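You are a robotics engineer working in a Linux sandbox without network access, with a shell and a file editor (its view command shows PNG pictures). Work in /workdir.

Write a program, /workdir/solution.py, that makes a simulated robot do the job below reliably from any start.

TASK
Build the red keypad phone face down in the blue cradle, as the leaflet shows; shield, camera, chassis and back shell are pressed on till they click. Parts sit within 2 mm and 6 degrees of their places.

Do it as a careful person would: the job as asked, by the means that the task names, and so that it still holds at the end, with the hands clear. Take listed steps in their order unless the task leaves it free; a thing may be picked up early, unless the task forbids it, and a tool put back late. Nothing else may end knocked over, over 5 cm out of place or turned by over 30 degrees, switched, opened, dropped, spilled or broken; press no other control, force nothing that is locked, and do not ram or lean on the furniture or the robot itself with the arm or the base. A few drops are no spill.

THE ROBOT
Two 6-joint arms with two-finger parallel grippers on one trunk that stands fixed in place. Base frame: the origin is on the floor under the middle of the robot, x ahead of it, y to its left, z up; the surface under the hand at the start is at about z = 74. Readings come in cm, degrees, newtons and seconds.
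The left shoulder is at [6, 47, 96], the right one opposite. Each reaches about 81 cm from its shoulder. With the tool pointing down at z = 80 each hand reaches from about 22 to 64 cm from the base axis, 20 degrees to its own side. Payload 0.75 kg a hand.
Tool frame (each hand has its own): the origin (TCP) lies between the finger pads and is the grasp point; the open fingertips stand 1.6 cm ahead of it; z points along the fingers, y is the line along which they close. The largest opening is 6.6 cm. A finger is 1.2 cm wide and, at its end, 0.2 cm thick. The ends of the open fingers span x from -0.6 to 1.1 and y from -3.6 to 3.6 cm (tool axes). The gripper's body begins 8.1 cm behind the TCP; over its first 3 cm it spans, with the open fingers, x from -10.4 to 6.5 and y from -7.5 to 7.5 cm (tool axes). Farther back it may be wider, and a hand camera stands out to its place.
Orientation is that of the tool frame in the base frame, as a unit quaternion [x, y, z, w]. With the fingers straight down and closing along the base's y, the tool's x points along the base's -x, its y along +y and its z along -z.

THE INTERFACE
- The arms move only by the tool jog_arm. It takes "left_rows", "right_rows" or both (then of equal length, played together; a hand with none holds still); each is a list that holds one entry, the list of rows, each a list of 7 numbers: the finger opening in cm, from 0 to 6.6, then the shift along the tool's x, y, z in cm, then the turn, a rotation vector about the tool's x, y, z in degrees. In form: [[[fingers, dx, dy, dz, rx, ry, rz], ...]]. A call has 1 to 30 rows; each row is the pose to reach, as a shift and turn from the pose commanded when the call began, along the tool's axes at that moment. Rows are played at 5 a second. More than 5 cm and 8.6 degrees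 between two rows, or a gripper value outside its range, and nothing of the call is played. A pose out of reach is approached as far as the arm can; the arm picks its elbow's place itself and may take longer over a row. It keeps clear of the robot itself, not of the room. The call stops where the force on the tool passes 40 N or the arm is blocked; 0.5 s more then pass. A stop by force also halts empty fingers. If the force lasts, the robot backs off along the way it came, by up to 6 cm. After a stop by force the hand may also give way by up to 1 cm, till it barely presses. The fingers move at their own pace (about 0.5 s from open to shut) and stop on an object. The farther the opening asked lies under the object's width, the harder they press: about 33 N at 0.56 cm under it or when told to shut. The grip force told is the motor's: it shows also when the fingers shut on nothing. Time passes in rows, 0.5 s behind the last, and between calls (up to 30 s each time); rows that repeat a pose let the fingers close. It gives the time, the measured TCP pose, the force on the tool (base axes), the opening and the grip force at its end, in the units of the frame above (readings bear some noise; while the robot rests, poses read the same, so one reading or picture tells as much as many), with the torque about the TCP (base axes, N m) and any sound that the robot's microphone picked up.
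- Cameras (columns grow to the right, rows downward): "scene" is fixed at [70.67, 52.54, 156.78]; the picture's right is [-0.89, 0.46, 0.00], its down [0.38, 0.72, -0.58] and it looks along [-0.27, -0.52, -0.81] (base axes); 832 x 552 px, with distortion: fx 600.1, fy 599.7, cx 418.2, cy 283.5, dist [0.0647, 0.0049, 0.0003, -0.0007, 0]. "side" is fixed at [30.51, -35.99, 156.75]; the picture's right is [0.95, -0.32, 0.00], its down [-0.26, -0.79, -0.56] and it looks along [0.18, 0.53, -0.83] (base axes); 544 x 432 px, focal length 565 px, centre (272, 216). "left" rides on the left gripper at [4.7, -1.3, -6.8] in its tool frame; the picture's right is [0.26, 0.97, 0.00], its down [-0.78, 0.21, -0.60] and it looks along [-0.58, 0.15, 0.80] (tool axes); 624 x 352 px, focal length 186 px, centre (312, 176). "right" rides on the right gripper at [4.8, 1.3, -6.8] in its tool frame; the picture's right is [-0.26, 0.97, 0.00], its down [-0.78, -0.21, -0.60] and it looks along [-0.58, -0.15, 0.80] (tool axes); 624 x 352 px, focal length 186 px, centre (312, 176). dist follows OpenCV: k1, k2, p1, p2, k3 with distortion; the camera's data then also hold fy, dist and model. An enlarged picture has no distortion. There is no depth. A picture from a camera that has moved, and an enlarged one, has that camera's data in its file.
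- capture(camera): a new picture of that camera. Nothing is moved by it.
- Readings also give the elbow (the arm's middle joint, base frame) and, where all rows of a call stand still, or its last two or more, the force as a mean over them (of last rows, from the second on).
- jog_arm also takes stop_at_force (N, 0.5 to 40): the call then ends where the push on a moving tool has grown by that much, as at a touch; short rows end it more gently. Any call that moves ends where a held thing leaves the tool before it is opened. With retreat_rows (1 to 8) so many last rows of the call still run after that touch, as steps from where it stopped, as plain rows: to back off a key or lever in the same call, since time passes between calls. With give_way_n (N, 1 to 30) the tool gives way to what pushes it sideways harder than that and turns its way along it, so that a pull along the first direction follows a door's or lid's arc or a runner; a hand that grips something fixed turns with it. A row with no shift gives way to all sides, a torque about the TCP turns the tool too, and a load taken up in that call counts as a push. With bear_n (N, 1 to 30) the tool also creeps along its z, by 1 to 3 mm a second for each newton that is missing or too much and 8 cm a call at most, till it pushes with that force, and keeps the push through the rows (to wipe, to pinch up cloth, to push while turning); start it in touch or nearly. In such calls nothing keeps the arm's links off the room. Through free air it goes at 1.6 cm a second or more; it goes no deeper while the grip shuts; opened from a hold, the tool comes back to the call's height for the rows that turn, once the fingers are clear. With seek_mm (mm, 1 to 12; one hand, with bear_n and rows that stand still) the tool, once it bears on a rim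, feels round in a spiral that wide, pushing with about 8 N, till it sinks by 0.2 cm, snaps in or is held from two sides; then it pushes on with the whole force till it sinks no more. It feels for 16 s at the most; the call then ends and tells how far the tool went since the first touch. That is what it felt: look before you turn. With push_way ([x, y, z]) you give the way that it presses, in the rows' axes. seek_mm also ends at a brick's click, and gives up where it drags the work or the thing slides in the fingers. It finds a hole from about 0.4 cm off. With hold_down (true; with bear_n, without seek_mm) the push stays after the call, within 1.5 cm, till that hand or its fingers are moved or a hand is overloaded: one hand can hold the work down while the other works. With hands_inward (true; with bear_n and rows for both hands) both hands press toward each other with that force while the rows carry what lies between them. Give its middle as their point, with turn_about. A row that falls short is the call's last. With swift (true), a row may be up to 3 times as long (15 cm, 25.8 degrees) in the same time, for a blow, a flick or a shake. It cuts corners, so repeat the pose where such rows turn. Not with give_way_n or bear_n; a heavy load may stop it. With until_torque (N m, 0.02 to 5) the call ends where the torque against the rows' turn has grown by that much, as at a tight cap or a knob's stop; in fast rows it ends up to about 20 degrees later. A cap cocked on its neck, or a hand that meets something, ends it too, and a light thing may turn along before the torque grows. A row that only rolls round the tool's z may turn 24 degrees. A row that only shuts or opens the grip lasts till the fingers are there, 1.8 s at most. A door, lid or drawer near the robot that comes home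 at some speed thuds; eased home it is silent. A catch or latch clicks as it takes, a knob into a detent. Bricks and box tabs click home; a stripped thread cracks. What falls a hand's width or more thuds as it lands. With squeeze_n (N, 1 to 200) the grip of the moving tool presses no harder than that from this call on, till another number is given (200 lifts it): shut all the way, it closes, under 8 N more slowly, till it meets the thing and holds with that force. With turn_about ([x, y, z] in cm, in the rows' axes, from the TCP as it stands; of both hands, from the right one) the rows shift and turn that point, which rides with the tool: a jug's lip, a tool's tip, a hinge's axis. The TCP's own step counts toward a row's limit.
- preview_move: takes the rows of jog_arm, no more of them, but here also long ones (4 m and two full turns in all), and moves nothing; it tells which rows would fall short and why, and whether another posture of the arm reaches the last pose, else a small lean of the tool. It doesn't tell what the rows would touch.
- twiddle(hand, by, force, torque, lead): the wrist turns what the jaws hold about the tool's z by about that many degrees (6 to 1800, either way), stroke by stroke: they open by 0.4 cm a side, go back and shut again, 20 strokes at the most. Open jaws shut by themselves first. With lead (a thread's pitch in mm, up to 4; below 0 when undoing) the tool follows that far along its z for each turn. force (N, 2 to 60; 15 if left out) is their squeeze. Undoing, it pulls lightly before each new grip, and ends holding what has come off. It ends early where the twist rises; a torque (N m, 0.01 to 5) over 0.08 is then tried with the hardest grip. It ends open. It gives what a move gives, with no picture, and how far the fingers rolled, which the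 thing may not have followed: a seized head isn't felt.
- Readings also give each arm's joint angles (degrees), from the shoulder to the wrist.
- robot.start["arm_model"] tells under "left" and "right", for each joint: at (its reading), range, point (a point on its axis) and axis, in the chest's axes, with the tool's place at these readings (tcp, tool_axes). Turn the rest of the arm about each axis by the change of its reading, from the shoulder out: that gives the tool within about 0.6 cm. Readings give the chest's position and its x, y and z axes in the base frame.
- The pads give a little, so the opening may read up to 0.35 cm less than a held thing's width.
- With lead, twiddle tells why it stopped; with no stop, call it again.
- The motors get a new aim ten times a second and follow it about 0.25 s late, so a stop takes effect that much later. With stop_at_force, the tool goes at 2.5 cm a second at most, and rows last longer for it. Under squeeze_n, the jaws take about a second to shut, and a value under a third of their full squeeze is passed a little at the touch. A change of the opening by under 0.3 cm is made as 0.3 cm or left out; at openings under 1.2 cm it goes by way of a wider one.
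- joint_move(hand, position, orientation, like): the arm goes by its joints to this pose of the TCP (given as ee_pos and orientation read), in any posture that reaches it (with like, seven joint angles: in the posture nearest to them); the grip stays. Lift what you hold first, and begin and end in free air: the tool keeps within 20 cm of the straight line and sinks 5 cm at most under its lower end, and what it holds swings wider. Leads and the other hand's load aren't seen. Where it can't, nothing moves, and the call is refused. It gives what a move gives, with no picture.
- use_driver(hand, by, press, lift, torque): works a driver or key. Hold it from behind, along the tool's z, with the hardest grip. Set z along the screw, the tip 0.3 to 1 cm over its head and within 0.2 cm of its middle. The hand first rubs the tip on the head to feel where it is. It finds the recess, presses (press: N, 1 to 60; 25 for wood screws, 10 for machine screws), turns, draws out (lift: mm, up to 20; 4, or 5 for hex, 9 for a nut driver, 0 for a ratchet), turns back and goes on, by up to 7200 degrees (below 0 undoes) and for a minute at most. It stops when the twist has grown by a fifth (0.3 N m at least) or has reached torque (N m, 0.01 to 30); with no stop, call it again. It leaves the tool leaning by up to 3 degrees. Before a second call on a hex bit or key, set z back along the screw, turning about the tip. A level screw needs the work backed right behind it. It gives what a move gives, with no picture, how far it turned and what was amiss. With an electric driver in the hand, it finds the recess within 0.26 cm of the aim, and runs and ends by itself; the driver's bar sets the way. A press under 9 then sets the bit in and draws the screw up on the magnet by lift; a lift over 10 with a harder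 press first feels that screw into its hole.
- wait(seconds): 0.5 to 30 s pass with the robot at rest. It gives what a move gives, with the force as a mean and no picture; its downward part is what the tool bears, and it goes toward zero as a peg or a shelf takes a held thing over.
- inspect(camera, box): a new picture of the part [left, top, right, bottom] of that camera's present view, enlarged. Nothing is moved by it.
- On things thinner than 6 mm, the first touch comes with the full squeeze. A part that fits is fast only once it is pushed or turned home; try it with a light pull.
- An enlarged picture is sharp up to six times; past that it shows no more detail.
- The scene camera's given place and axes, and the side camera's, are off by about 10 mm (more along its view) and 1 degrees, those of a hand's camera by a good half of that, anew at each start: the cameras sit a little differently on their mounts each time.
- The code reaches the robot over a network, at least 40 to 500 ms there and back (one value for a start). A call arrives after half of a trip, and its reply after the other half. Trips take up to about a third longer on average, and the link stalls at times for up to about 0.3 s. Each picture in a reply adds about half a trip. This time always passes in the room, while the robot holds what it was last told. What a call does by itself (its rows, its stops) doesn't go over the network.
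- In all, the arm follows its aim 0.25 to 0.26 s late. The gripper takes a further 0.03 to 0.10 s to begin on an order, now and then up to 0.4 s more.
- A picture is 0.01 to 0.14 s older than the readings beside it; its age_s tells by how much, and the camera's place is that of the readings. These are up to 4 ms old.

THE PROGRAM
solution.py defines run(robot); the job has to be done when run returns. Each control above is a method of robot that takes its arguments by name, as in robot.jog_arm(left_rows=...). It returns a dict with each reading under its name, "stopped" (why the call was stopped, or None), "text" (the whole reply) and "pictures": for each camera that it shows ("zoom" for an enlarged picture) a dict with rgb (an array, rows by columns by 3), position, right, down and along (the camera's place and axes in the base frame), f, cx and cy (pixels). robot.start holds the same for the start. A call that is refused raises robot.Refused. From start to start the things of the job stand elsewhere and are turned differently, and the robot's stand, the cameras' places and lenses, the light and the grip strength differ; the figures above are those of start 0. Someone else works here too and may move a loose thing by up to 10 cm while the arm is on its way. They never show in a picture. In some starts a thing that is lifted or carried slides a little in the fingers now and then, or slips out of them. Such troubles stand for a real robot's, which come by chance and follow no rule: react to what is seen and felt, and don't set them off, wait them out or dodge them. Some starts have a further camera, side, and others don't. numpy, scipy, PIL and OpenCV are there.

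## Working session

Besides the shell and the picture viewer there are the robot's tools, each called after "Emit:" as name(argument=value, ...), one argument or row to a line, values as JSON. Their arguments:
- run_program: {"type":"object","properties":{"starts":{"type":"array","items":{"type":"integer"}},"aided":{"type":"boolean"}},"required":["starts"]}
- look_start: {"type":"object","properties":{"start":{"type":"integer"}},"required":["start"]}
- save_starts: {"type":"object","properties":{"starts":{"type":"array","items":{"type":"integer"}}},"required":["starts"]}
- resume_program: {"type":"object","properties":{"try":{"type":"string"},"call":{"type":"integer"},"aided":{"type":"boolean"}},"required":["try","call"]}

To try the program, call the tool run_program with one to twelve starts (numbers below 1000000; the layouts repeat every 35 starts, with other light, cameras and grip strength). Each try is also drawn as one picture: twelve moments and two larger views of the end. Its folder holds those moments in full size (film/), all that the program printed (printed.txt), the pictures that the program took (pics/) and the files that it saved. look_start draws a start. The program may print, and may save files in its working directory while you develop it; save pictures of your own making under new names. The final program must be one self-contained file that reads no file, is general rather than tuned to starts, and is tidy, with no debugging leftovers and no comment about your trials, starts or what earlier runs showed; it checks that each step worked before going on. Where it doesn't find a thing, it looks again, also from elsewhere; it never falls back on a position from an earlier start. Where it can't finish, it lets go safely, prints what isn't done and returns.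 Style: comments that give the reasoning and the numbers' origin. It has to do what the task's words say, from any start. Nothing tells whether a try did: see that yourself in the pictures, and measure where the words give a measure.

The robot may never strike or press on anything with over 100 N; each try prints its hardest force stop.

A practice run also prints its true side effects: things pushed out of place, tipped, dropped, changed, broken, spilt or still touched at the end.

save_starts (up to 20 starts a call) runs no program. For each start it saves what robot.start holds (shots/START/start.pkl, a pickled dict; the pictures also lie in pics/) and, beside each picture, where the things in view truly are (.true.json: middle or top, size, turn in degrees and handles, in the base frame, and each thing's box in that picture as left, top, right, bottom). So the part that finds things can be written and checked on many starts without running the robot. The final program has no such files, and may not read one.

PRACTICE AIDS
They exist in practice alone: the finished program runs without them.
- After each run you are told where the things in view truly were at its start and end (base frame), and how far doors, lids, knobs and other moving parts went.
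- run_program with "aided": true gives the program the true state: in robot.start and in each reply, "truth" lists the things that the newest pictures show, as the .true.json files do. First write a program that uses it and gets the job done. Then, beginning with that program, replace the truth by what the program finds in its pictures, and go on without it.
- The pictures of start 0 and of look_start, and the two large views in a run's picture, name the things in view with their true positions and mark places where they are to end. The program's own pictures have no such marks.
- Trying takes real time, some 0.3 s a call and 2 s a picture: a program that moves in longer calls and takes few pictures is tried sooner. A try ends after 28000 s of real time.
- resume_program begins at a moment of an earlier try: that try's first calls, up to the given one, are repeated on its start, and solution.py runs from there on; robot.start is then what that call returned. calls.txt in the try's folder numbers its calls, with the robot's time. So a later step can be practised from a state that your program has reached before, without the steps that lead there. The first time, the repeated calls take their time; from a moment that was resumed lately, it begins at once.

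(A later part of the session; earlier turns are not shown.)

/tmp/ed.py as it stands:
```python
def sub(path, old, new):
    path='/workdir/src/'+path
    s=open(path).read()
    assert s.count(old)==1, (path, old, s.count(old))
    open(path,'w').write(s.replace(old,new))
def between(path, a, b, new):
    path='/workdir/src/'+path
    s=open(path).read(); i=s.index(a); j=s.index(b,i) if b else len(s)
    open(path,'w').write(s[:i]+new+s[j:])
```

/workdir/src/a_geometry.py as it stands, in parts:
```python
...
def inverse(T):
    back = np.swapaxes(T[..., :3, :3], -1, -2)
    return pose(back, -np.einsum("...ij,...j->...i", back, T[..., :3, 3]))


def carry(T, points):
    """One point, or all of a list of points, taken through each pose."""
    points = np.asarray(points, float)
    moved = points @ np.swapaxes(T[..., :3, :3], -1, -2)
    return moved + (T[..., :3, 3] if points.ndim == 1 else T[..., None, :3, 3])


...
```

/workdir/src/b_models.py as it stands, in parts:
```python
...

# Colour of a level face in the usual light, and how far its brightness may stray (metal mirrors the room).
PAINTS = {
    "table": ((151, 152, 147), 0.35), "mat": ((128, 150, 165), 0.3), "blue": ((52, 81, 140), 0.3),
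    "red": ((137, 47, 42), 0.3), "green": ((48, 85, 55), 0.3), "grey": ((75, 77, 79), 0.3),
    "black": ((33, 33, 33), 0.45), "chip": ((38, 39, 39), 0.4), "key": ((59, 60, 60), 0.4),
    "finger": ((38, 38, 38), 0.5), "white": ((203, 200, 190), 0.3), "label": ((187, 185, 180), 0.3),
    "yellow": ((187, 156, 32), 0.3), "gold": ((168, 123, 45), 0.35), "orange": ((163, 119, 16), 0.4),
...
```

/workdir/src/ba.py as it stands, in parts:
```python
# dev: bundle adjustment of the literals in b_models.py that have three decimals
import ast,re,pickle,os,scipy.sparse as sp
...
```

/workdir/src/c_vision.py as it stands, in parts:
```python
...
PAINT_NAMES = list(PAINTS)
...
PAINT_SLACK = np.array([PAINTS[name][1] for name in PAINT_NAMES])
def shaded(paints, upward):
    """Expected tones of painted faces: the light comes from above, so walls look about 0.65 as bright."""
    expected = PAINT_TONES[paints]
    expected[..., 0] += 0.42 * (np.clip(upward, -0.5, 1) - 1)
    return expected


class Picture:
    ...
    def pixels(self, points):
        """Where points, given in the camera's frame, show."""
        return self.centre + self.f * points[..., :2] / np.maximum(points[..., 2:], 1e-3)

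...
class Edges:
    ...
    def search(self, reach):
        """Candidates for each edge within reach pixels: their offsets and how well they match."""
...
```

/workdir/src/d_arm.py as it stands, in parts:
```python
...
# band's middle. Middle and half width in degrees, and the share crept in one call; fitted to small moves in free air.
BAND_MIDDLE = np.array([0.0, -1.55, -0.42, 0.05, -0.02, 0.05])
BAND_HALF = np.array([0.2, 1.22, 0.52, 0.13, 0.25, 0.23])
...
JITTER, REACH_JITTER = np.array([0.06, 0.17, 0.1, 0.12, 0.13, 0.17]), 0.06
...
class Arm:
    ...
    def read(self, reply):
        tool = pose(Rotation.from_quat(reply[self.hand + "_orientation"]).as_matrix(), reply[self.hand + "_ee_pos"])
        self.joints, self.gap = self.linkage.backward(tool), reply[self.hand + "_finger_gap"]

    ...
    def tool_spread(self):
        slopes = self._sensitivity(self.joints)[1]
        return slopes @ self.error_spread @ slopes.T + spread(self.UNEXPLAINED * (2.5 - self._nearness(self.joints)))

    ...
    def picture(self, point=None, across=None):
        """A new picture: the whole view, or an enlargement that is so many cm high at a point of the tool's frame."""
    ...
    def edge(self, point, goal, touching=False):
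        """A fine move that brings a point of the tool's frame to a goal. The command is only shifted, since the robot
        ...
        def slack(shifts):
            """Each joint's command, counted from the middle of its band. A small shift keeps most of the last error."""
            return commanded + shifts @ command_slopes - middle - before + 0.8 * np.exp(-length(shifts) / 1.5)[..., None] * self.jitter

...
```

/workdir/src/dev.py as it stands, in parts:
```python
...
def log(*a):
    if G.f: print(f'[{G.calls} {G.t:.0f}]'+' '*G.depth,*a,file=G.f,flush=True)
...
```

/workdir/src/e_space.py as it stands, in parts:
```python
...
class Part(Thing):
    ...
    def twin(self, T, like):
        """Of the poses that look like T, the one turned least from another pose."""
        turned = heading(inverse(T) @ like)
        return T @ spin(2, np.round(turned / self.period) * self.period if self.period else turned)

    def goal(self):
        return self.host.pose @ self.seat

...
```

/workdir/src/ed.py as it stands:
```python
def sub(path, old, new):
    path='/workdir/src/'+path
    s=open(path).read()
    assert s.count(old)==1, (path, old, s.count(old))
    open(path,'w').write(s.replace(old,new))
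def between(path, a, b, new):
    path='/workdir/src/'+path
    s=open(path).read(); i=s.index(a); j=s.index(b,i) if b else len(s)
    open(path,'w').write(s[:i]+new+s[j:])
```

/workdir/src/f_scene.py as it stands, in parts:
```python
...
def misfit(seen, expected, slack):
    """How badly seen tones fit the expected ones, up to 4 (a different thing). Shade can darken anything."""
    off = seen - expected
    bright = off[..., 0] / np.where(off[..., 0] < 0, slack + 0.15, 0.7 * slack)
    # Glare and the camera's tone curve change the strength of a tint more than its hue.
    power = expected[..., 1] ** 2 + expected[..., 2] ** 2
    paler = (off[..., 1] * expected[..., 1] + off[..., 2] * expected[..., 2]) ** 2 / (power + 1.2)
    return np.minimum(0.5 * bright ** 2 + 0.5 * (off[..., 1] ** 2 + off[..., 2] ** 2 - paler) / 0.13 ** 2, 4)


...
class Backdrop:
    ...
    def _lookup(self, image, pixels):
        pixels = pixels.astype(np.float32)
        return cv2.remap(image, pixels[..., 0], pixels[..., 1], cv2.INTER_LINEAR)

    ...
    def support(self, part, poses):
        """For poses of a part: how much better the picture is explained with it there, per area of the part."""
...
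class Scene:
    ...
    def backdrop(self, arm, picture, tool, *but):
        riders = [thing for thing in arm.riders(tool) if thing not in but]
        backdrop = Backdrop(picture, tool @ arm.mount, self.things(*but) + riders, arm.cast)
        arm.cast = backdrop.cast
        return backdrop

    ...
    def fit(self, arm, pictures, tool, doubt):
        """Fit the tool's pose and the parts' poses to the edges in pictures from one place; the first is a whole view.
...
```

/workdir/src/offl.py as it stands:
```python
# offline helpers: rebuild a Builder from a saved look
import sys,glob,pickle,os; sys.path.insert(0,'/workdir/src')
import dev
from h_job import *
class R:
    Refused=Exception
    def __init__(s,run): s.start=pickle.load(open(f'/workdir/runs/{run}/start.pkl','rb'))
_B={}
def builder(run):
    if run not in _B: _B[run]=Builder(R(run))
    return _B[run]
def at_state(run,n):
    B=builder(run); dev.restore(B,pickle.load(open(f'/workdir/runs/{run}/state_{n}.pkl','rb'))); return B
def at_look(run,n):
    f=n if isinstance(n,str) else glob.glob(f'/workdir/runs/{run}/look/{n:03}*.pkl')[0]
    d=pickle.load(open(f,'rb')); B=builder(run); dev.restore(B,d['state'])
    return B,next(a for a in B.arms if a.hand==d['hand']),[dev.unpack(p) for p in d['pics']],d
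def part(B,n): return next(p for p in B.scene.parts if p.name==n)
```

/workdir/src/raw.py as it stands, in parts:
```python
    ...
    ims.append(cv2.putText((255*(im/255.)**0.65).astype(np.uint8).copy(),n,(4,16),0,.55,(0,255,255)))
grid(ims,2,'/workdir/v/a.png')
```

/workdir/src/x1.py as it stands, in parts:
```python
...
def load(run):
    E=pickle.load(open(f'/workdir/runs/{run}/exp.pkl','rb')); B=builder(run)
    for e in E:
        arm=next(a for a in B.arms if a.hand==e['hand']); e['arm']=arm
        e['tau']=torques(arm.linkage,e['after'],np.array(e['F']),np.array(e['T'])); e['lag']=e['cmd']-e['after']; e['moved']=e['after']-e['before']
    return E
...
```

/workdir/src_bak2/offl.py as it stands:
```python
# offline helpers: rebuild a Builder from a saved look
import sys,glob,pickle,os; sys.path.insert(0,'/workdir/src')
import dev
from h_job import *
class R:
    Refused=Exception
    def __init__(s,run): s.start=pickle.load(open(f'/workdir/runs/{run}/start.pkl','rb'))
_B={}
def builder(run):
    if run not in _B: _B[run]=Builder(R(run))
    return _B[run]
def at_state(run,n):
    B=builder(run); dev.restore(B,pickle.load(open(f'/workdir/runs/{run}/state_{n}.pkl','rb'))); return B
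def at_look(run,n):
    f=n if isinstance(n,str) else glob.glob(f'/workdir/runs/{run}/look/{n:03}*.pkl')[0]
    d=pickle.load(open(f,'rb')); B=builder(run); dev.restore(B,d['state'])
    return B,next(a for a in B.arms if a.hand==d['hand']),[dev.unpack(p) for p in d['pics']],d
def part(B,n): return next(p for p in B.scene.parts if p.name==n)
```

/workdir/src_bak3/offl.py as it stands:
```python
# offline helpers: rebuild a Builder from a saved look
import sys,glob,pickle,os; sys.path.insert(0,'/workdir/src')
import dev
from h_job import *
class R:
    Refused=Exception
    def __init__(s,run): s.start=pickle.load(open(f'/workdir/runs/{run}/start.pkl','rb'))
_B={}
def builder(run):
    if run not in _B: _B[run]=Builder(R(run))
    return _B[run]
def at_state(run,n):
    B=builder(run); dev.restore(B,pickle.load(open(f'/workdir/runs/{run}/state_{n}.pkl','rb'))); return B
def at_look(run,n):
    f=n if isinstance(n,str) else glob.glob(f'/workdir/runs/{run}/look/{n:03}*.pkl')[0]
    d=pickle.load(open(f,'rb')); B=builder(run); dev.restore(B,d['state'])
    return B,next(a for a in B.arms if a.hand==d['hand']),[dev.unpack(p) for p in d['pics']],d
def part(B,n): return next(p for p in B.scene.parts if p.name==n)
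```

Emit:
run_program(
  starts=[14,33],
)

```text
start 14: the program ran to its end; ended at 709 s after 463 calls; force stops 0; side effects: none; picture: runs/034_start14/film.png
truly, at the start (base frame, cm): front housing middle [53.0, 12.0, 75.6], turned -90.0 degrees; display module middle [40.5, 28.8, 75.3], turned -90.0 degrees; rubber keypad middle [40.5, 12.0, 75.4], turned -90.0 degrees; earpiece capsule middle [44.2, 16.8, 74.6], turned -93.0 degrees; blue microphone middle [39.6, -17.5, 74.6], turned -80.0 degrees; green main board middle [53.0, -8.0, 75.3], turned -90.0 degrees; brass buzzer motor middle [43.4, -10.0, 74.6], turned -88.0 degrees; round loudspeaker middle [43.5, 22.9, 74.7], turned -94.0 degrees; white torch lamp middle [40.6, 17.2, 75.0], turned -105.0 degrees; yellow battery middle [40.5, -22.2, 75.4], turned -90.0 degrees; processor shield middle [39.5, -11.3, 75.0], turned -89.0 degrees; camera module middle [44.4, -18.0, 74.9], turned -68.0 degrees; grey chassis middle [53.0, 21.0, 75.7], turned -90.0 degrees; red back shell middle [53.0, -17.0, 75.5], turned -90.0 degrees; stage clip middle [40.3, -36.0, 75.8], turned -90.0 degrees
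truly, at the end (base frame, cm): front housing middle [53.0, 12.0, 75.6], turned -90.0 degrees; display module middle [40.5, 28.8, 75.3], turned -90.0 degrees; rubber keypad middle [40.5, 12.0, 75.4], turned -90.0 degrees; earpiece capsule middle [44.2, 16.8, 74.6], turned -93.0 degrees; blue microphone middle [39.6, -17.5, 74.6], turned -80.0 degrees; green main board middle [53.0, -8.0, 75.3], turned -90.0 degrees; brass buzzer motor middle [43.4, -10.0, 74.6], turned -88.0 degrees; round loudspeaker middle [43.5, 22.9, 74.7], turned -94.0 degrees; white torch lamp middle [40.6, 17.2, 75.0], turned -105.0 degrees; yellow battery middle [40.5, -22.2, 75.4], turned -90.0 degrees; processor shield middle [39.5, -11.3, 75.0], turned -89.0 degrees; camera module middle [44.4, -18.0, 74.9], turned -68.0 degrees; grey chassis middle [53.0, 21.0, 75.7], turned -90.0 degrees; red back shell middle [53.0, -17.0, 75.5], turned -90.0 degrees; stage clip middle [40.3, -41.5, 75.8], turned -90.0 degrees; stage clip middle [40.3, -36.0, 75.8], turned -90.0 degrees
420

start 33: the program ran to its end; ended at 720 s after 467 calls; force stops 0; side effects: none; picture: runs/034_start33/film.png
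truly, at the start (base frame, cm): front housing middle [58.0, 12.0, 75.6], turned -90.0 degrees; display module middle [45.5, 28.8, 75.3], turned -90.0 degrees; rubber keypad middle [45.5, 12.0, 75.4], turned -90.0 degrees; earpiece capsule middle [47.9, 21.5, 74.6], turned -100.0 degrees; blue microphone middle [44.7, -17.4, 74.6], turned -119.0 degrees; green main board middle [58.0, -8.0, 75.3], turned -90.0 degrees; brass buzzer motor middle [47.8, -5.9, 74.6], turned -80.0 degrees; round loudspeaker middle [51.5, 27.2, 74.7], turned -89.0 degrees; white torch lamp middle [44.7, 17.0, 74.7], turned -91.0 degrees; yellow battery middle [45.2, -22.0, 75.4], turned -90.0 degrees; processor shield middle [46.4, -11.4, 75.1], turned -82.0 degrees; camera module middle [56.5, -22.9, 74.9], turned -64.0 degrees; grey chassis middle [58.0, 21.0, 75.7], turned -90.0 degrees; red back shell middle [57.7, -17.1, 75.5], turned -92.0 degrees; microscope base middle [53.5, -66.0, 76.5], turned -90.0 degrees; objective lens middle [64.0, -80.8, 77.0], turned -90.0 degrees
truly, at the end (base frame, cm): front housing middle [58.0, 12.0, 75.6], turned -90.0 degrees; display module middle [45.5, 28.8, 75.3], turned -90.0 degrees; rubber keypad middle [45.5, 12.0, 75.4], turned -90.0 degrees; earpiece capsule middle [47.9, 21.5, 74.6], turned -100.0 degrees; blue microphone middle [44.7, -17.4, 74.6], turned -119.0 degrees; green main board middle [58.0, -8.0, 75.3], turned -90.0 degrees; brass buzzer motor middle [47.8, -5.9, 74.6], turned -80.0 degrees; round loudspeaker middle [51.5, 27.2, 74.7], turned -89.0 degrees; white torch lamp middle [44.7, 17.0, 74.7], turned -91.0 degrees; yellow battery middle [45.2, -22.0, 75.4], turned -90.0 degrees; processor shield middle [46.4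, -11.4, 75.1], turned -82.0 degrees; camera module middle [56.5, -22.9, 74.9], turned -64.0 degrees; grey chassis middle [58.0, 21.0, 75.7], turned -90.0 degrees; red back shell middle [57.7, -17.1, 75.5], turned -92.0 degrees; stage clip middle [45.3, -41.5, 75.8], turned -90.0 degrees; stage clip middle [45.3, -36.0, 75.8], turned -90.0 degrees
420
```

```bash
cd /workdir; cat > src/x6.py <<'EOF'
import pickle,sys,glob,numpy as np
np.set_printoptions(precision=3,suppress=True,linewidth=200)
for pat in sys.argv[1:]:
    M=[];K=[];O=[]
    for f in glob.glob(f'/workdir/runs/{pat}/exp.pkl'):
        E=[e for e in pickle.load(open(f,'rb')) if 'miss' in e]; M+=[e['miss'] for e in E]; K+=list(np.arange(len(E))%12); O+=[e['band'] for e in E]
    M=np.array(M); K=np.array(K); lat=np.linalg.norm(M[:,:2],axis=1)
    print(pat,len(M),'rms',np.sqrt(np.mean(lat**2)).round(3),'pct',np.percentile(lat,[25,50,75,90,97]),'z',np.percentile(M[:,2],[3,25,50,75,97]))
    print('  by step',np.array([np.sqrt(np.mean(lat[K==k]**2)) for k in range(12)]),'\n  z',np.array([M[K==k,2].std() for k in range(12)]),'\n  band',np.mean(O,0),np.std(O,0))
EOF
python3 src/x6.py '033*' '034*'
```

```text
033* 864 rms 0.096 pct [0.046 0.08  0.112 0.148 0.184] z [-0.328 -0.085  0.003  0.083  0.269]
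  by step [0.096 0.102 0.091 0.097 0.096 0.106 0.086 0.091 0.102 0.096 0.096 0.092] 
  z [0.172 0.182 0.176 0.173 0.151 0.141 0.131 0.158 0.18  0.166 0.177 0.155] 
  band [ 0.004 -0.021 -0.175  0.002 -0.006 -0.049] [0.03  0.155 0.232 0.088 0.174 0.107]
034* 672 rms 0.075 pct [0.036 0.057 0.084 0.113 0.153] z [-0.185 -0.038  0.04   0.109  0.236]
  by step [0.11  0.086 0.071 0.073 0.077 0.077 0.069 0.062 0.063 0.07  0.073 0.058] 
  z [0.149 0.107 0.1   0.115 0.102 0.104 0.092 0.091 0.132 0.126 0.109 0.124] 
  band [ 0.005  0.134 -0.024 -0.026 -0.008 -0.024] [0.02  0.08  0.165 0.09  0.115 0.098]
```

```bash
cd /workdir
sed -i 's/BAND_MIDDLE = np.array(\[0.0, -1.55, -0.42/BAND_MIDDLE = np.array([0.0, -1.48, -0.43/' src/d_arm.py
grep -a -A40 "hunt board" runs/032_start14/log.txt | tail -n +1 | sed -E 's/ +/ /g' | cut -c1-200 | awk 'NR>0' | tail -42 | head -30; echo; grep -a -B3 -A8 "grip 5.22" runs/032_start20/log.txt | sed -E 's/ +/ /g' | cut -c1-200 | head -30
```

```text
--
[418 525] hunt board
[420 528] fit#172 r agr0.56 inn [-0.01 -0.02 -0.04 0.05 -0.1 -0. ] housi0.47 keypa0.20 micro0.61
[421 528] resting board [-1.7 0.03 1.95] -0.01(1.55 -0.13 2.18 h177.4 t6.3) -0.26(0.99 -0.20 2.42 h0.0 t180.0) -0.28(0.55 0.08 2.42 h178.7 t180.0)
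[421 528] find board False (0.38 -0.05 2.23 h-0.8 t5.8)
[425 544] fit#174 l agr0.57 inn [ 0.02 -0.04 0.01 -0.16 0.23 -0.11] housi0.67 displ0.41 keypa0.26
[426 544] resting board [-0.91 -0.15 1.91] -0.09(0.45 -0.03 2.03 h-2.1 t0.0) -0.41(0.43 -0.15 2.24 h-2.6 t2.1) -0.54(1.90 -0.10 1.99 h180.0 t0.0)
[426 544] find board False (0.38 -0.05 2.23 h-0.8 t5.8)
[428 548] fit#176 l agr0.58 inn [-0.02 0.01 0.01 -0.14 -0.05 0.06] 
[429 548] resting board [-2.01 0.02 1.88] 0.26(0.56 -0.07 2.05 h-0.4 t0.0) 0.10(0.25 0.09 2.27 h0.5 t2.7) -0.13(1.83 -0.02 1.99 h-173.3 t0.0)
[429 548] find board False (0.38 -0.05 2.23 h-0.8 t5.8)
[431 555] fit#178 l agr0.54 inn [-0. 0.03 -0.03 -0.19 -0.09 0.1 ] 
[431 555] fit#179 l agr0.54 inn [-0. 0.03 -0.03 -0.22 -0.11 0.12] 
[432 555] resting board [ 4.66 -0.49 1.78] -0.79(1.10 2.26 1.99 h-43.8 t0.0) -0.97(0.32 -1.22 1.99 h-173.5 t0.0) -1.07(0.48 -1.04 2.12 h-171.5 t7.9)
[432 555] find board False (0.38 -0.05 2.23 h-0.8 t5.8)
[434 564] fit#181 l agr0.47 inn [-0.01 -0.02 0.02 0. 0.18 -0. ] 
[434 564] fit#182 l agr0.47 inn [ 0.01 -0.02 0.03 -0.02 0.24 0. ] 
[435 564] resting board [ 3.98 -0.05 1.98] -0.06(7.90 -0.74 1.48 h-12.0 t13.8) -0.25(5.92 -0.21 2.05 h-2.0 t0.0) -0.59(1.97 -0.23 1.99 h164.9 t0.0)
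[435 564] find board False (0.38 -0.05 2.23 h-0.8 t5.8)
[437 572] fit#184 l agr0.54 inn [-0.01 -0.02 -0.01 -0. -0.07 0.15] 
[437 572] fit#185 l agr0.54 inn [-0.01 -0.01 -0.01 -0.01 -0.09 0.16] 
[438 572] resting board [-1.04 0.7 1.98] -0.15(-6.68 -2.12 1.73 h-63.5 t8.7) -0.16(-5.12 -0.28 1.96 h-78.9 t0.0) -0.18(-3.00 -1.99 2.01 h76.0 t0.0)
[439 572] resting board [ -5.47 -23.58 1.66] -0.56(1.41 -26.59 3.73 h-140.4 t18.1) -1.00(-1.31 -27.24 5.50 h-139.1 t0.0) -1.13(-2.60 -26.27 1.59 h150.4 t18.3)
[439 572] find board False (0.38 -0.05 2.23 h-0.8 t5.8)
[441 582] fit#188 l agr0.75 inn [ 0.02 -0.05 0.04 -0.02 -0.07 0.03] 
[441 582] find board False (0.38 -0.05 2.23 h-0.8 t5.8)
[443 584] fit#189 l agr0.53 inn [ 0.03 -0.03 -0.04 0.16 0.02 0.02] 
[443 584] fit#190 l agr0.53 inn [ 0.04 -0.04 -0.06 0.23 0.11 -0. ] 
[444 584] resting board [-1.91 -0.6 1.91] 0.00(-0.25 -2.40 2.01 h-149.5 t0.0) -0.15(0.76 -4.10 1.51 h-151.7 t13.1) -0.17(-2.47 -2.48 2.01 h-79.9 t0.0)
[444 584] find board False (0.38 -0.05 2.23 h-0.8 t5.8)

[271 360] edge want [-0.03 -0.01 -0.12] miss [-0. 0.1 -0.03] F [2.3, -3.4, 2.6]
[272 361] edge want [ 0. -0.1 -0.09] miss [ 0.02 0.04 -0. ] F [1.2, -4.4, 7.1]
[272 361] land [ 0.02 0.04 -0.02]
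[274 368] grip 5.22 gap 4.7 force 0.0 moved [-0.01 -0.05 -0. ]
[275 370] straight miss [-0.02 0.02 0.08 0.16 0.12 0.05] band [-0. -0.13 -0.25 -0.06 0.11 -0.11]
[277 372] grip 6.6 gap 6.61 force 0.1 moved [0. 0.03 0.25]
[279 372] fit#123 l agr0.49 inn [ 0.09 0.01 0.01 -0.01 0.17 -0.18] housi0.07 keypa0.43
[279 372] fit#124 l agr0.49 inn [ 0.11 0.01 0.01 -0.01 0.27 -0.25] housi0.08 keypa0.44
[279 372] fit#125 l agr0.53 inn [-0.03 -0. -0.02 -0.04 -0.05 0.07] housi0.10 keypa0.42
[279 372] settle keypad was [-0.31 -0.04 0.25 3.59 2.42 -7.13] 0.44 kept
[279 372] CHECK FAILED keypad 0.4423293805033809
[279 372] put done True False (-3.26 -0.08 1.68 h-7.0 t4.5) off [-0.31 -0.04 0.25 3.59 2.42 -7.13]
--
[1210 1854] edge want [-0.1 -0.04 -0.31] miss [0.13 0.05 0.31] F [2.2, 4.4, 11.4]
[1211 1855] edge want [-0.13 -0.05 -0.33] miss [0.15 0.07 0.33] F [3.2, 4.5, 13.6]
[1211 1855] land CAUGHT [0.15 0.07 0.29]
[1213 1858] grip 5.22 gap 5.19 force 0.0 moved [-0.14 -0.11 -0.36]
[1214 1860] straight miss [-0.01 -0.05 -0.42 -0.55 0.59 -0.1 ] band [ 0.02 0.48 -0.52 0.03 0.47 -0.13]
[1216 1862] grip 6.6 gap 6.61 force 0.0 moved [0.02 0.1 0.44]
[1218 1862] fit#516 r agr0.54 inn [ 0.01 0.01 0.01 0.01 -0.02 -0.05] housi0.06 keypa0.61
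[1218 1862] fit#517 r agr0.54 inn [ 0.01 0.01 0.01 0.01 0.04 -0.05] housi0.07 keypa0.62
[1218 1862] fit#518 r agr0.44 inn [-0.01 -0. 0. 0. -0.03 0.03] housi0.08 keypa0.31
[1218 1862] settle keypad was [ 0.05 0.23 0.47 18.69 -0.47 -0.84] 0.62 kept
[1218 1862] put done True False (-2.96 0.39 1.97 h-1.3 t17.6) off [ 0.05 0.23 0.47 18.69 -0.47 -0.84]
[1218 1862] hunt keypad
```

```bash
cd /workdir; ls runs/032_start14/look | grep -E "^(169|17[0-9])" | tr '\n' ' '; ./py - <<'EOF'
from offl import *
ims=[]
for n in (173,175,177):
    B,arm,pics,d=at_look('032_start14',n); p=part(B,'board'); S=B.scene; last=p.pose
    bd=S.backdrop(arm,pics[0],arm.tool,p)
    views=inverse(bd.camera)@last; pts=carry(views,p.points); px=bd.picture.pixels(pts); f=bd._lookup(bd.layers,px[None])[0]
    top=p.normals[:,2]>0.9; gr=top&(p.paints==PAINT_NAMES.index('green'))
    exp=shaded(p.paints,last[2,:3]@p.normals.T); mis=misfit(f[:,:3],exp,PAINT_SLACK[p.paints])
    print(n,'cast',bd.cast,'support',bd.support(p,last[None]),'green seen',np.median(f[gr,:3],0),'exp',exp[gr][0],'strange',f[gr,3].mean(),'mis',mis[gr].mean(),'others',f[top&~gr,3].mean(),mis[top&~gr].mean())
    im=pics[0].rgb[...,::-1].copy(); st=cv2.cvtColor((bd.layers[...,3]*60).astype(np.uint8),cv2.COLOR_GRAY2BGR); ims.append(np.hstack([im,st]))
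cv2.imwrite('/workdir/v/a.png',np.vstack(ims))
EOF
sed -n 1,60p src/c_vision.py
```

```text
169.jpg 169.pkl 170.jpg 170.pkl 171.jpg 171.pkl 172.jpg 172.pkl 173r.pkl 174.jpg 174.pkl 175r.pkl 176.jpg 176.pkl 177r.pkl 178.jpg 178.pkl 179.jpg 179.pkl 173 cast [-0.31  0.04 -0.  ] support [0.64] green seen [ 4.21 -0.16  0.62] exp [ 4.29 -0.14  0.61] strange 2.0539396 mis 1.235623395953404 others 1.2398779 0.9637341303719404
175 cast [-0.15 -0.06  0.02] support [-0.35] green seen [ 4.14 -0.15  0.57] exp [ 4.29 -0.14  0.61] strange 1.970155 mis 2.0849876138605135 others 1.0079373 0.9262285590878062
177 cast [ 0.03 -0.05  0.01] support [0.34] green seen [ 4.01 -0.12  0.54] exp [ 4.29 -0.14  0.61] strange 1.648775 mis 1.9077429627242726 others 0.87516165 0.9623272480292968
from a_geometry import *
from b_models import *

# ------------------------------------------------------------------ vision


def tones(rgb):
    """Log colours as (brightness, two tints). Exposure and colour cast only add a constant to them,
    and shade changes mainly the first; the tints, which are steadier, count 2.5 times."""
    mix = np.array([[1 / 3, 1 / 3, 1 / 3], [1.25, 0, -1.25], [-0.72, 1.44, -0.72]], np.float32)
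    return np.log(np.asarray(rgb, np.float32) + 12) @ mix.T


PAINT_NAMES = list(PAINTS)
PAINT_TONES = tones([PAINTS[name][0] for name in PAINT_NAMES])
PAINT_SLACK = np.array([PAINTS[name][1] for name in PAINT_NAMES])


def shaded(paints, upward):
    """Expected tones of painted faces: the light comes from above, so walls look about 0.65 as bright."""
    expected = PAINT_TONES[paints]
    expected[..., 0] += 0.42 * (np.clip(upward, -0.5, 1) - 1)
    return expected


class Picture:
    def __init__(self, shot, whole=True):
        self.rgb, self.whole = shot["rgb"], whole
        self.f, self.centre = shot["f"], np.array([shot["cx"], shot["cy"]]) - 0.5
        self.size = np.array(self.rgb.shape[1::-1])
        axes = Rotation.from_matrix(np.c_[shot["right"], shot["down"], shot["along"]]).as_matrix()
        self.read_pose = pose(axes, shot["position"])
        self.soft = cv2.GaussianBlur(self.rgb.astype(np.float32), (0, 0), 0.7)

    def pixels(self, points):
        """Where points, given in the camera's frame, show."""
        return self.centre + self.f * points[..., :2] / np.maximum(points[..., 2:], 1e-3)

    def rays(self, pixels):
        return np.c_[(pixels - self.centre) / self.f, np.ones(len(pixels))]

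    def inside(self, pixels, border=0):
        return np.all((pixels >= border) & (pixels <= self.size - 1 - border), -1)

    def colours(self, pixels):
        pixels = pixels.astype(np.float32)
        if not pixels.size:
            return np.zeros(pixels.shape[:-1] + (3,), np.float32)
        return cv2.remap(self.soft, pixels[..., 0], pixels[..., 1], cv2.INTER_LINEAR, borderMode=cv2.BORDER_REPLICATE)


class Hits:
    """What rays from the camera meet first: depth, thing, solid, paint and the face's normal."""

    def __init__(self, things, camera, rays):
        n = len(rays)
        self.depth, self.normal = np.full(n, np.inf), np.tile(UP, (n, 1))
        self.thing, self.solid = np.full(n, -1), np.full(n, -1)
        self.paint = np.full(n, PAINT_NAMES.index("table"))
        directions = unit(rays)
```

View /workdir/v/a.png

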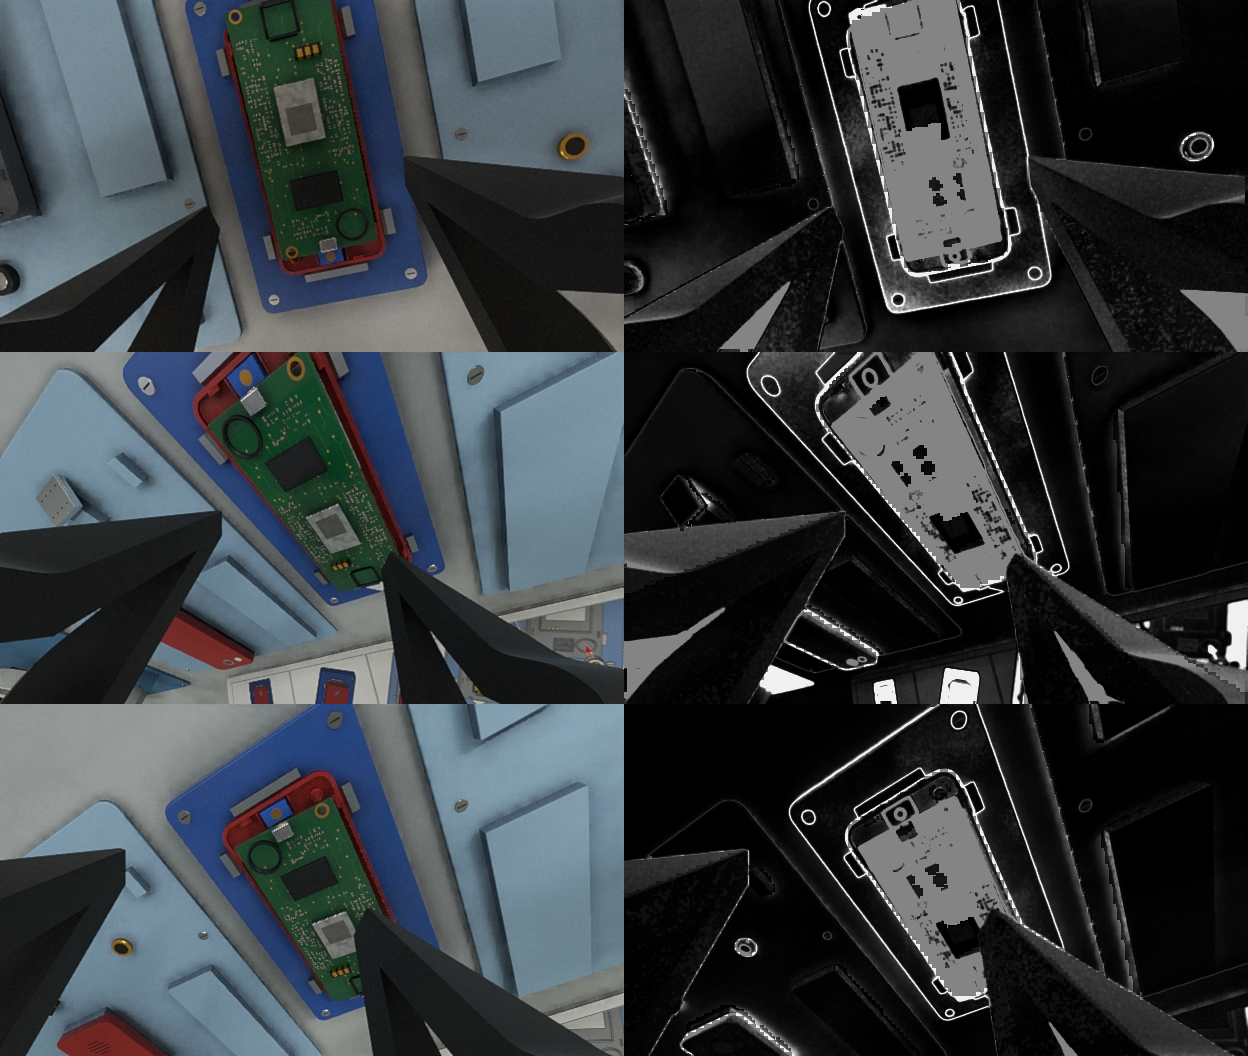

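```bash
cd /workdir; ./py - <<'EOF'
from ed import *
sub('b_models.py','''# Colour of a level face in the usual light, and how far its brightness may stray (metal mirrors the room).''','''# Colour of a level face in the usual light, how far its brightness may stray (metal mirrors the room),
# and how far its tint may stray if that is more than usual (the board is speckled with solder).''')
sub('b_models.py','"green": ((48, 85, 55), 0.3)','"green": ((48, 85, 55), 0.3, 0.27)')
sub('c_vision.py','PAINT_SLACK = np.array([PAINTS[name][1] for name in PAINT_NAMES])','PAINT_SLACK = np.array([(*PAINTS[name][1:], 0.13)[:2] for name in PAINT_NAMES])')
sub('f_scene.py','slack + 0.15, 0.7 * slack)','slack[..., 0] + 0.15, 0.7 * slack[..., 0])')
sub('f_scene.py','- paler) / 0.13 ** 2, 4)','- paler) / slack[..., 1] ** 2, 4)')
EOF
grep -n PAINT_SLACK src/[a-h]_*.py | cut -c1-140
cat > src/y1.py <<'EOF'
from offl import *
import re,collections
out=collections.defaultdict(list)
for run in sorted(os.listdir('/workdir/runs')):
    if not re.match('032_start(6|21|32|8|25|18)$',run): continue
    L=open(f'/workdir/runs/{run}/log.txt',errors='ignore').read().split('\n'); cur=None; last=None
    for i,l in enumerate(L):
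        m=re.search(r'PUT (\w+) .* True room',l)
        if m:
            cur=m.group(1); n=next(int(re.search(r'fit#(\d+)',x).group(1)) for x in L[i:] if 'fit#' in x); empty=n
        m=re.search(r'fit#(\d+)',l)
        if m: last=int(m.group(1))
        if 'put done True True' in l:
            row=[]
            for n in (empty,last):
                B,arm,pics,d=at_look(run,n); p=part(B,cur); S=B.scene; pose0=p.pose if n==last else p.twin(p.goal(),p.pose)
                if n==empty:
                    import copy; q=copy.copy(p); q.grip=None; q.pose=pose0; bd=S.backdrop(arm,pics[-1],d['out']); S.parts.append(q); q.known=True; q.spread=S.LYING
                else: q=p; bd=S.backdrop(arm,pics[-1],d['out'],p)
                v=bd.support(q,pose0[None])[0]; S.fit(arm,pics,d['out'],arm.tool_spread()); row+=[v,S.shares.get(q,-1)]
                if n==empty: S.parts.pop()
            out[cur].append(row)
for k,v in out.items(): v=np.array(v); print(f'{k:12}','empty sup',v[:,0].round(1),'share',v[:,1].round(2),'| there sup',v[:,2].round(1),'share',v[:,3].round(2))
EOF
./py src/y1.py | sed -E 's/ +/ /g'
```

```text
src/c_vision.py:16:PAINT_SLACK = np.array([(*PAINTS[name][1:], 0.13)[:2] for name in PAINT_NAMES])
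src/c_vision.py:94:        self.slack = PAINT_SLACK[hits.paint].reshape(4, n)[:2].max(0)
src/f_scene.py:70:            for layer in (hits.tones, PAINT_SLACK[hits.paint], np.where(self.open, depth, 0), self.usable, hits.thing > 0)
src/f_scene.py:85:        fits = np.min([misfit(self.seen, PAINT_TONES[k], PAINT_SLACK[k]) for k in paints], 0)
src/f_scene.py:103:        gain = found[..., 3] - misfit(found[..., :3], expected, PAINT_SLACK[part.paints])Traceback (most recent call last):
  File "/workdir/src/y1.py", line 20, in <module>
    v=bd.support(q,pose0[None])[0]; S.fit(arm,pics,d['out'],arm.tool_spread()); row+=[v,S.shares.get(q,-1)]
                                    ~~~~~^^^^^^^^^^^^^^^^^^^^^^^^^^^^^^^^^^^^^
  File "/workdir/src/f_scene.py", line 204, in fit
    edges = Edges(picture, tool @ creep @ arm.mount, things, used)
  File "/workdir/src/c_vision.py", line 94, in __init__
    self.slack = PAINT_SLACK[hits.paint].reshape(4, n)[:2].max(0)
                 ~~~~~~~~~~~~~~~~~~~~~~~~~~~~~~~^^^^^^
ValueError: cannot reshape array of size 19584 into shape (4,2448)
```

```bash
cd /workdir; sed -i 's/self.slack = PAINT_SLACK\[hits.paint\].reshape/self.slack = PAINT_SLACK[hits.paint, 0].reshape/' src/c_vision.py; time ./py src/y1.py | sed -E 's/ +/ /g'; sed -n 60,175p src/c_vision.py
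```

```text
housing empty sup [-0.1 -0. -0. -0.1 -0.1 -0. ] share [0.07 0.21 0.09 0.06 0.13 0.1 ] | there sup [0.9 0.6 0.6 0.8 1. 0.6] share [0.73 0.7 0.7 0.7 0.73 0.71]
display empty sup [ 0. 0. -0.3 0. 0. -0.1] share [-1. -1. 0.35 -1. -1. 0.65] | there sup [1.8 1.5 1.8 1.9 1.7 1.4] share [0.85 0.85 0.68 0.84 0.81 0.71]
earpiece empty sup [-0.2 -2.5 -2. -2.1 0. -2.6] share [-1. 0.22 0.21 0.22 -1. 0.25] | there sup [1.3 1.4 1.3 1.3 1.6 1.2] share [0.7 0.71 0.7 0.7 0.67 0.67]
microphone empty sup [-0.5 -4.4 -3.2 -4.3 -2.4] share [0.63 0.12 0.33 0.12 0.38] | there sup [ 1.5 1.9 1.6 1.8 -0.1] share [0.81 0.81 0.78 0.82 0.72]
board empty sup [0. 0. 0. 0. 0. 0.] share [-1. 0.05 -1. -1. -1. -1. ] | there sup [0.4 0.4 0.5 0.2 0.4 0.6] share [0.8 0.71 0.69 0.77 0.78 0.79]
shield empty sup [ 0. -0.3 -0.3 -0.5 -0.6 -0.2] share [-1. 0.69 -1. -1. 0.56 -1. ] | there sup [1.8 1.9 1.9 1.8 1.5 1.6] share [0.85 0.85 0.85 0.85 0.84 0.84]
camera empty sup [-0.9 -1.4 -1.1 -0.9 0. -0.1 -2.6] share [ 0.48 0.18 0.21 0.39 -1. -1. 0.29] | there sup [0.4 0.7 0.4 0.7 0.4 0.4 0.9] share [0.56 0.57 0.58 0.48 0.54 0.52 0.64]
buzzer empty sup [-2.2 -4.1 -2.7 -3.4 -2.5 -1.7] share [0.12 0.16 0.13 0.09 0.2 0.07] | there sup [1.5 0.6 1.6 1.6 1.3 1.6] share [0.8 0.75 0.82 0.77 0.75 0.79]
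chassis empty sup [0. 0. 0. 0. 0. 0.] share [-1. -1. -1. -1. -1. -1.] | there sup [0.4 0.6 0.5 0.6 0.4 0.6] share [0.84 0.85 0.84 0.85 0.85 0.85]
loudspeaker empty sup [-0. -1.2 -1. -1.5 -1. -0.8] share [0.42 0.32 0.37 0.31 0.17 0.34] | there sup [1.1 0.6 0.4 0.8 0.5 0.2] share [0.65 0.66 0.68 0.66 0.67 0.68]
lamp empty sup [-0.3 -0.5 -3.1 -1.5 -0.7 -3.3] share [-1. 0.24 0.35 0.33 0.29 0.37] | there sup [1.3 2. 2. 2. 1.7 1.9] share [0.86 0.85 0.85 0.86 0.85 0.85]
battery empty sup [ 0. 0. 0. 0. 0. -0.3] share [ 0.85 -1. -1. -1. -1. -1. ] | there sup [1. 0.7 1.1 0.7 1.1 1. ] share [0.8 0.82 0.8 0.8 0.82 0.8 ]
shell empty sup [0. 0. 0. 0. 0. 0.] share [-1. -1. -1. -1. -1. -1.] | there sup [0.9 0.6 0.8 0.8 0.9 0.8] share [0.83 0.86 0.83 0.83 0.82 0.82]
keypad empty sup [-0.3 -0.2] share [0.51 0.87] | there sup [3.6 3.7] share [0.83 0.84]
        directions = unit(rays)
        for k, thing in enumerate(things):
            view = inverse(thing.pose) @ camera
            eye, R = view[:3, 3], view[:3, :3]
            middles = (thing.middles - eye) @ R
            # A ray can only hit a solid whose bounding sphere it meets.
            near = (directions @ middles.T) ** 2 >= np.sum(middles ** 2, 1) - thing.radii ** 2
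            for j in np.flatnonzero(near.any(0)):
                solid, which = thing.solids[j], np.flatnonzero(near[:, j])
                depth, face = solid.pierce(eye, rays[which] @ R.T)
                first = depth < self.depth[which]
                which = which[first]
                self.depth[which], self.thing[which], self.solid[which] = depth[first], k, j
                self.paint[which] = PAINT_NAMES.index(solid.paint)
                self.normal[which] = solid.normals[face[first]] @ thing.pose[:3, :3].T
        self.tones = shaded(self.paint, self.normal[:, 2])


class Edges:
    """Points on the edges that a picture should show, each with the colour step expected across it."""

    def __init__(self, picture, camera, things, used, spacing=6.0, most=500):
        self.picture = picture
        found = [self._spread(things[k], k, camera, spacing, most) for k in used]
        self.thing, self.edge, self.solid, self.along, self.point, self.way = map(np.concatenate, zip(*found))
        self.project(camera, things)
        n = len(self.thing)
        sides = np.vstack([self.pixel + side * self.across for side in (-1.3, 1.3, -3.0, 3.0)])
        hits = Hits(things, camera, picture.rays(sides))
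        depth, tone = hits.depth.reshape(4, n), hits.tones.reshape(4, n, 3)
        own = ((hits.thing.reshape(4, n) == self.thing) & (hits.solid.reshape(4, n) == self.solid))[:2]
        margin = 0.05 + 6 * self.seen[:, 2] / picture.f
        in_view = own.any(0) & (depth[:2].min(0) > self.seen[:, 2] - margin)
        self.step = tone[1] - tone[0]
        self.slack = PAINT_SLACK[hits.paint, 0].reshape(4, n)[:2].max(0)
        # Next to another edge the step is smeared: there it counts less.
        crowded = length(tone[2] - tone[0]) + length(tone[3] - tone[1])
        trust = np.array([things[k].solids[j].trust for k, j in zip(self.thing, self.solid)])
        self.weight = trust * np.clip(length(self.step), 0, 1) * np.where(crowded > 0.5 * length(self.step), 0.3, 1)
        self.keep(in_view & (length(self.step) > 0.2) & (trust > 0))

    def _spread(self, thing, k, camera, spacing, most):
        picture, view = self.picture, inverse(camera) @ thing.pose
        ends = carry(view, thing.ends)
        facing = np.einsum("efi,ei->ef", thing.edge_normals @ view[:3, :3].T, ends[:, 0]) < 0
        shown = np.where(thing.smooth, facing[:, 0] != facing[:, 1], facing.any(1))
        # Cut each edge to the picture's four borders.
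        lo, hi = (4 - picture.centre) / picture.f, (picture.size - 5 - picture.centre) / picture.f
        inward = ends @ np.array([[1, 0, -lo[0]], [-1, 0, hi[0]], [0, 1, -lo[1]], [0, -1, hi[1]]]).T
        a, b = inward[:, 0], inward[:, 1]
        cut = a / np.where(a == b, 1e-9, a - b)
        first, last = np.where(a < 0, cut, 0).max(1), np.where(b < 0, cut, 1).min(1)
        shown &= (first < last) & ~((a < 0) & (b < 0)).any(1)
        span = ends[:, 1] - ends[:, 0]
        pixels = length(picture.pixels(ends[:, 0] + last[:, None] * span)
                        - picture.pixels(ends[:, 0] + first[:, None] * span)) * shown
        total = np.cumsum(pixels)
        # Small things get closer points, so that their short edges have some.
        spacing = max(min(spacing, max(total[-1] / 120, 2.0)), total[-1] / most)
        marks = np.arange(spacing / 2, total[-1], spacing)
        edge = np.searchsorted(total, marks)
        along = last[edge] - (last - first)[edge] * (total[edge] - marks) / pixels[edge]
        way = thing.ends[edge, 1] - thing.ends[edge, 0]
        return np.full(len(edge), k), edge, thing.edge_solid[edge], along, \
            thing.ends[edge, 0] + along[:, None] * way, unit(way)

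    def keep(self, which):
        for name, value in vars(self).items():
            if isinstance(value, np.ndarray):
                setattr(self, name, value[which])

    def project(self, camera, things):
        poses = np.array([thing.pose for thing in things])[self.thing]
        self.world = np.einsum("nij,nj->ni", poses[:, :3, :3], self.point) + poses[:, :3, 3]
        self.seen = carry(inverse(camera), self.world)
        self.pixel = self.picture.pixels(self.seen)
        way = np.einsum("nij,nj->ni", poses[:, :3, :3], self.way) @ camera[:3, :3]
        tangent = unit(self.picture.pixels(self.seen + 0.01 * way) - self.pixel)
        self.across = np.c_[tangent[:, 1], -tangent[:, 0]]
        # Pixels that the edge moves across itself for 1 cm of the point's motion along each scene axis.
        depth = self.seen[:, 2:]
        gain = np.c_[self.across, -np.sum(self.across * self.seen[:, :2], 1, keepdims=True) / depth]
        self.gain = (gain * self.picture.f / depth) @ camera[:3, :3].T

    def leverage(self, about):
        """Pixels across for a nudge (cm and degrees) of the points about a place."""
        return np.c_[self.gain, np.cross(self.world - about, self.gain) * np.pi / 180]

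    def likeness(self, step):
        """1 where a colour step is the expected one, 0 where it is absent or another one."""
        expected = np.broadcast_to(self.step[:, None], step.shape).copy()
        slack = self.slack[:, None]
        expected[..., 0] = np.clip(step[..., 0], expected[..., 0] - slack, expected[..., 0] + slack)
        power = np.maximum(np.sum(expected ** 2, -1), 0.04)
        share = np.sum(step * expected, -1) / power
        aside = np.sum((step - share[..., None] * expected) ** 2, -1) / power
        return np.clip(1.8 * share, 0, 1) * np.clip(2.6 - share, 0.15, 1) * np.exp(-3 * aside)

    def search(self, reach):
        """Candidates for each edge within reach pixels: their offsets and how well they match."""
        offsets = np.arange(-reach - 2, reach + 3)
        line = self.pixel[:, None] + offsets[:, None] * self.across[:, None]
        tangent = np.c_[-self.across[:, 1], self.across[:, 0]][:, None]
        colour = sum(self.picture.colours(line + t * tangent) for t in (-1.2, 0, 1.2)) / 3
        tone = tones(colour)
        match = self.likeness(tone[:, 4:] - tone[:, :-4])
        slope = length(colour[:, 2:] - colour[:, :-2])
        before, here, after = slope[:, :-2], slope[:, 1:-1], slope[:, 2:]
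        peak = (here >= before) & (here > after) & self.picture.inside(line[:, 2:-2], 2)
        fine = np.clip((after - before) / (2 * np.maximum(2 * here - before - after, 1e-3)), -0.5, 0.5)
        match = match * peak * np.clip(here / 8, 0, 1)
        best = np.argsort(-match, 1)[:, :4]
        return np.take_along_axis(offsets[2:-2] + fine, best, 1), np.take_along_axis(match, best, 1)
real	0m47.132s
user	0m45.113s
sys	0m0.261s
```

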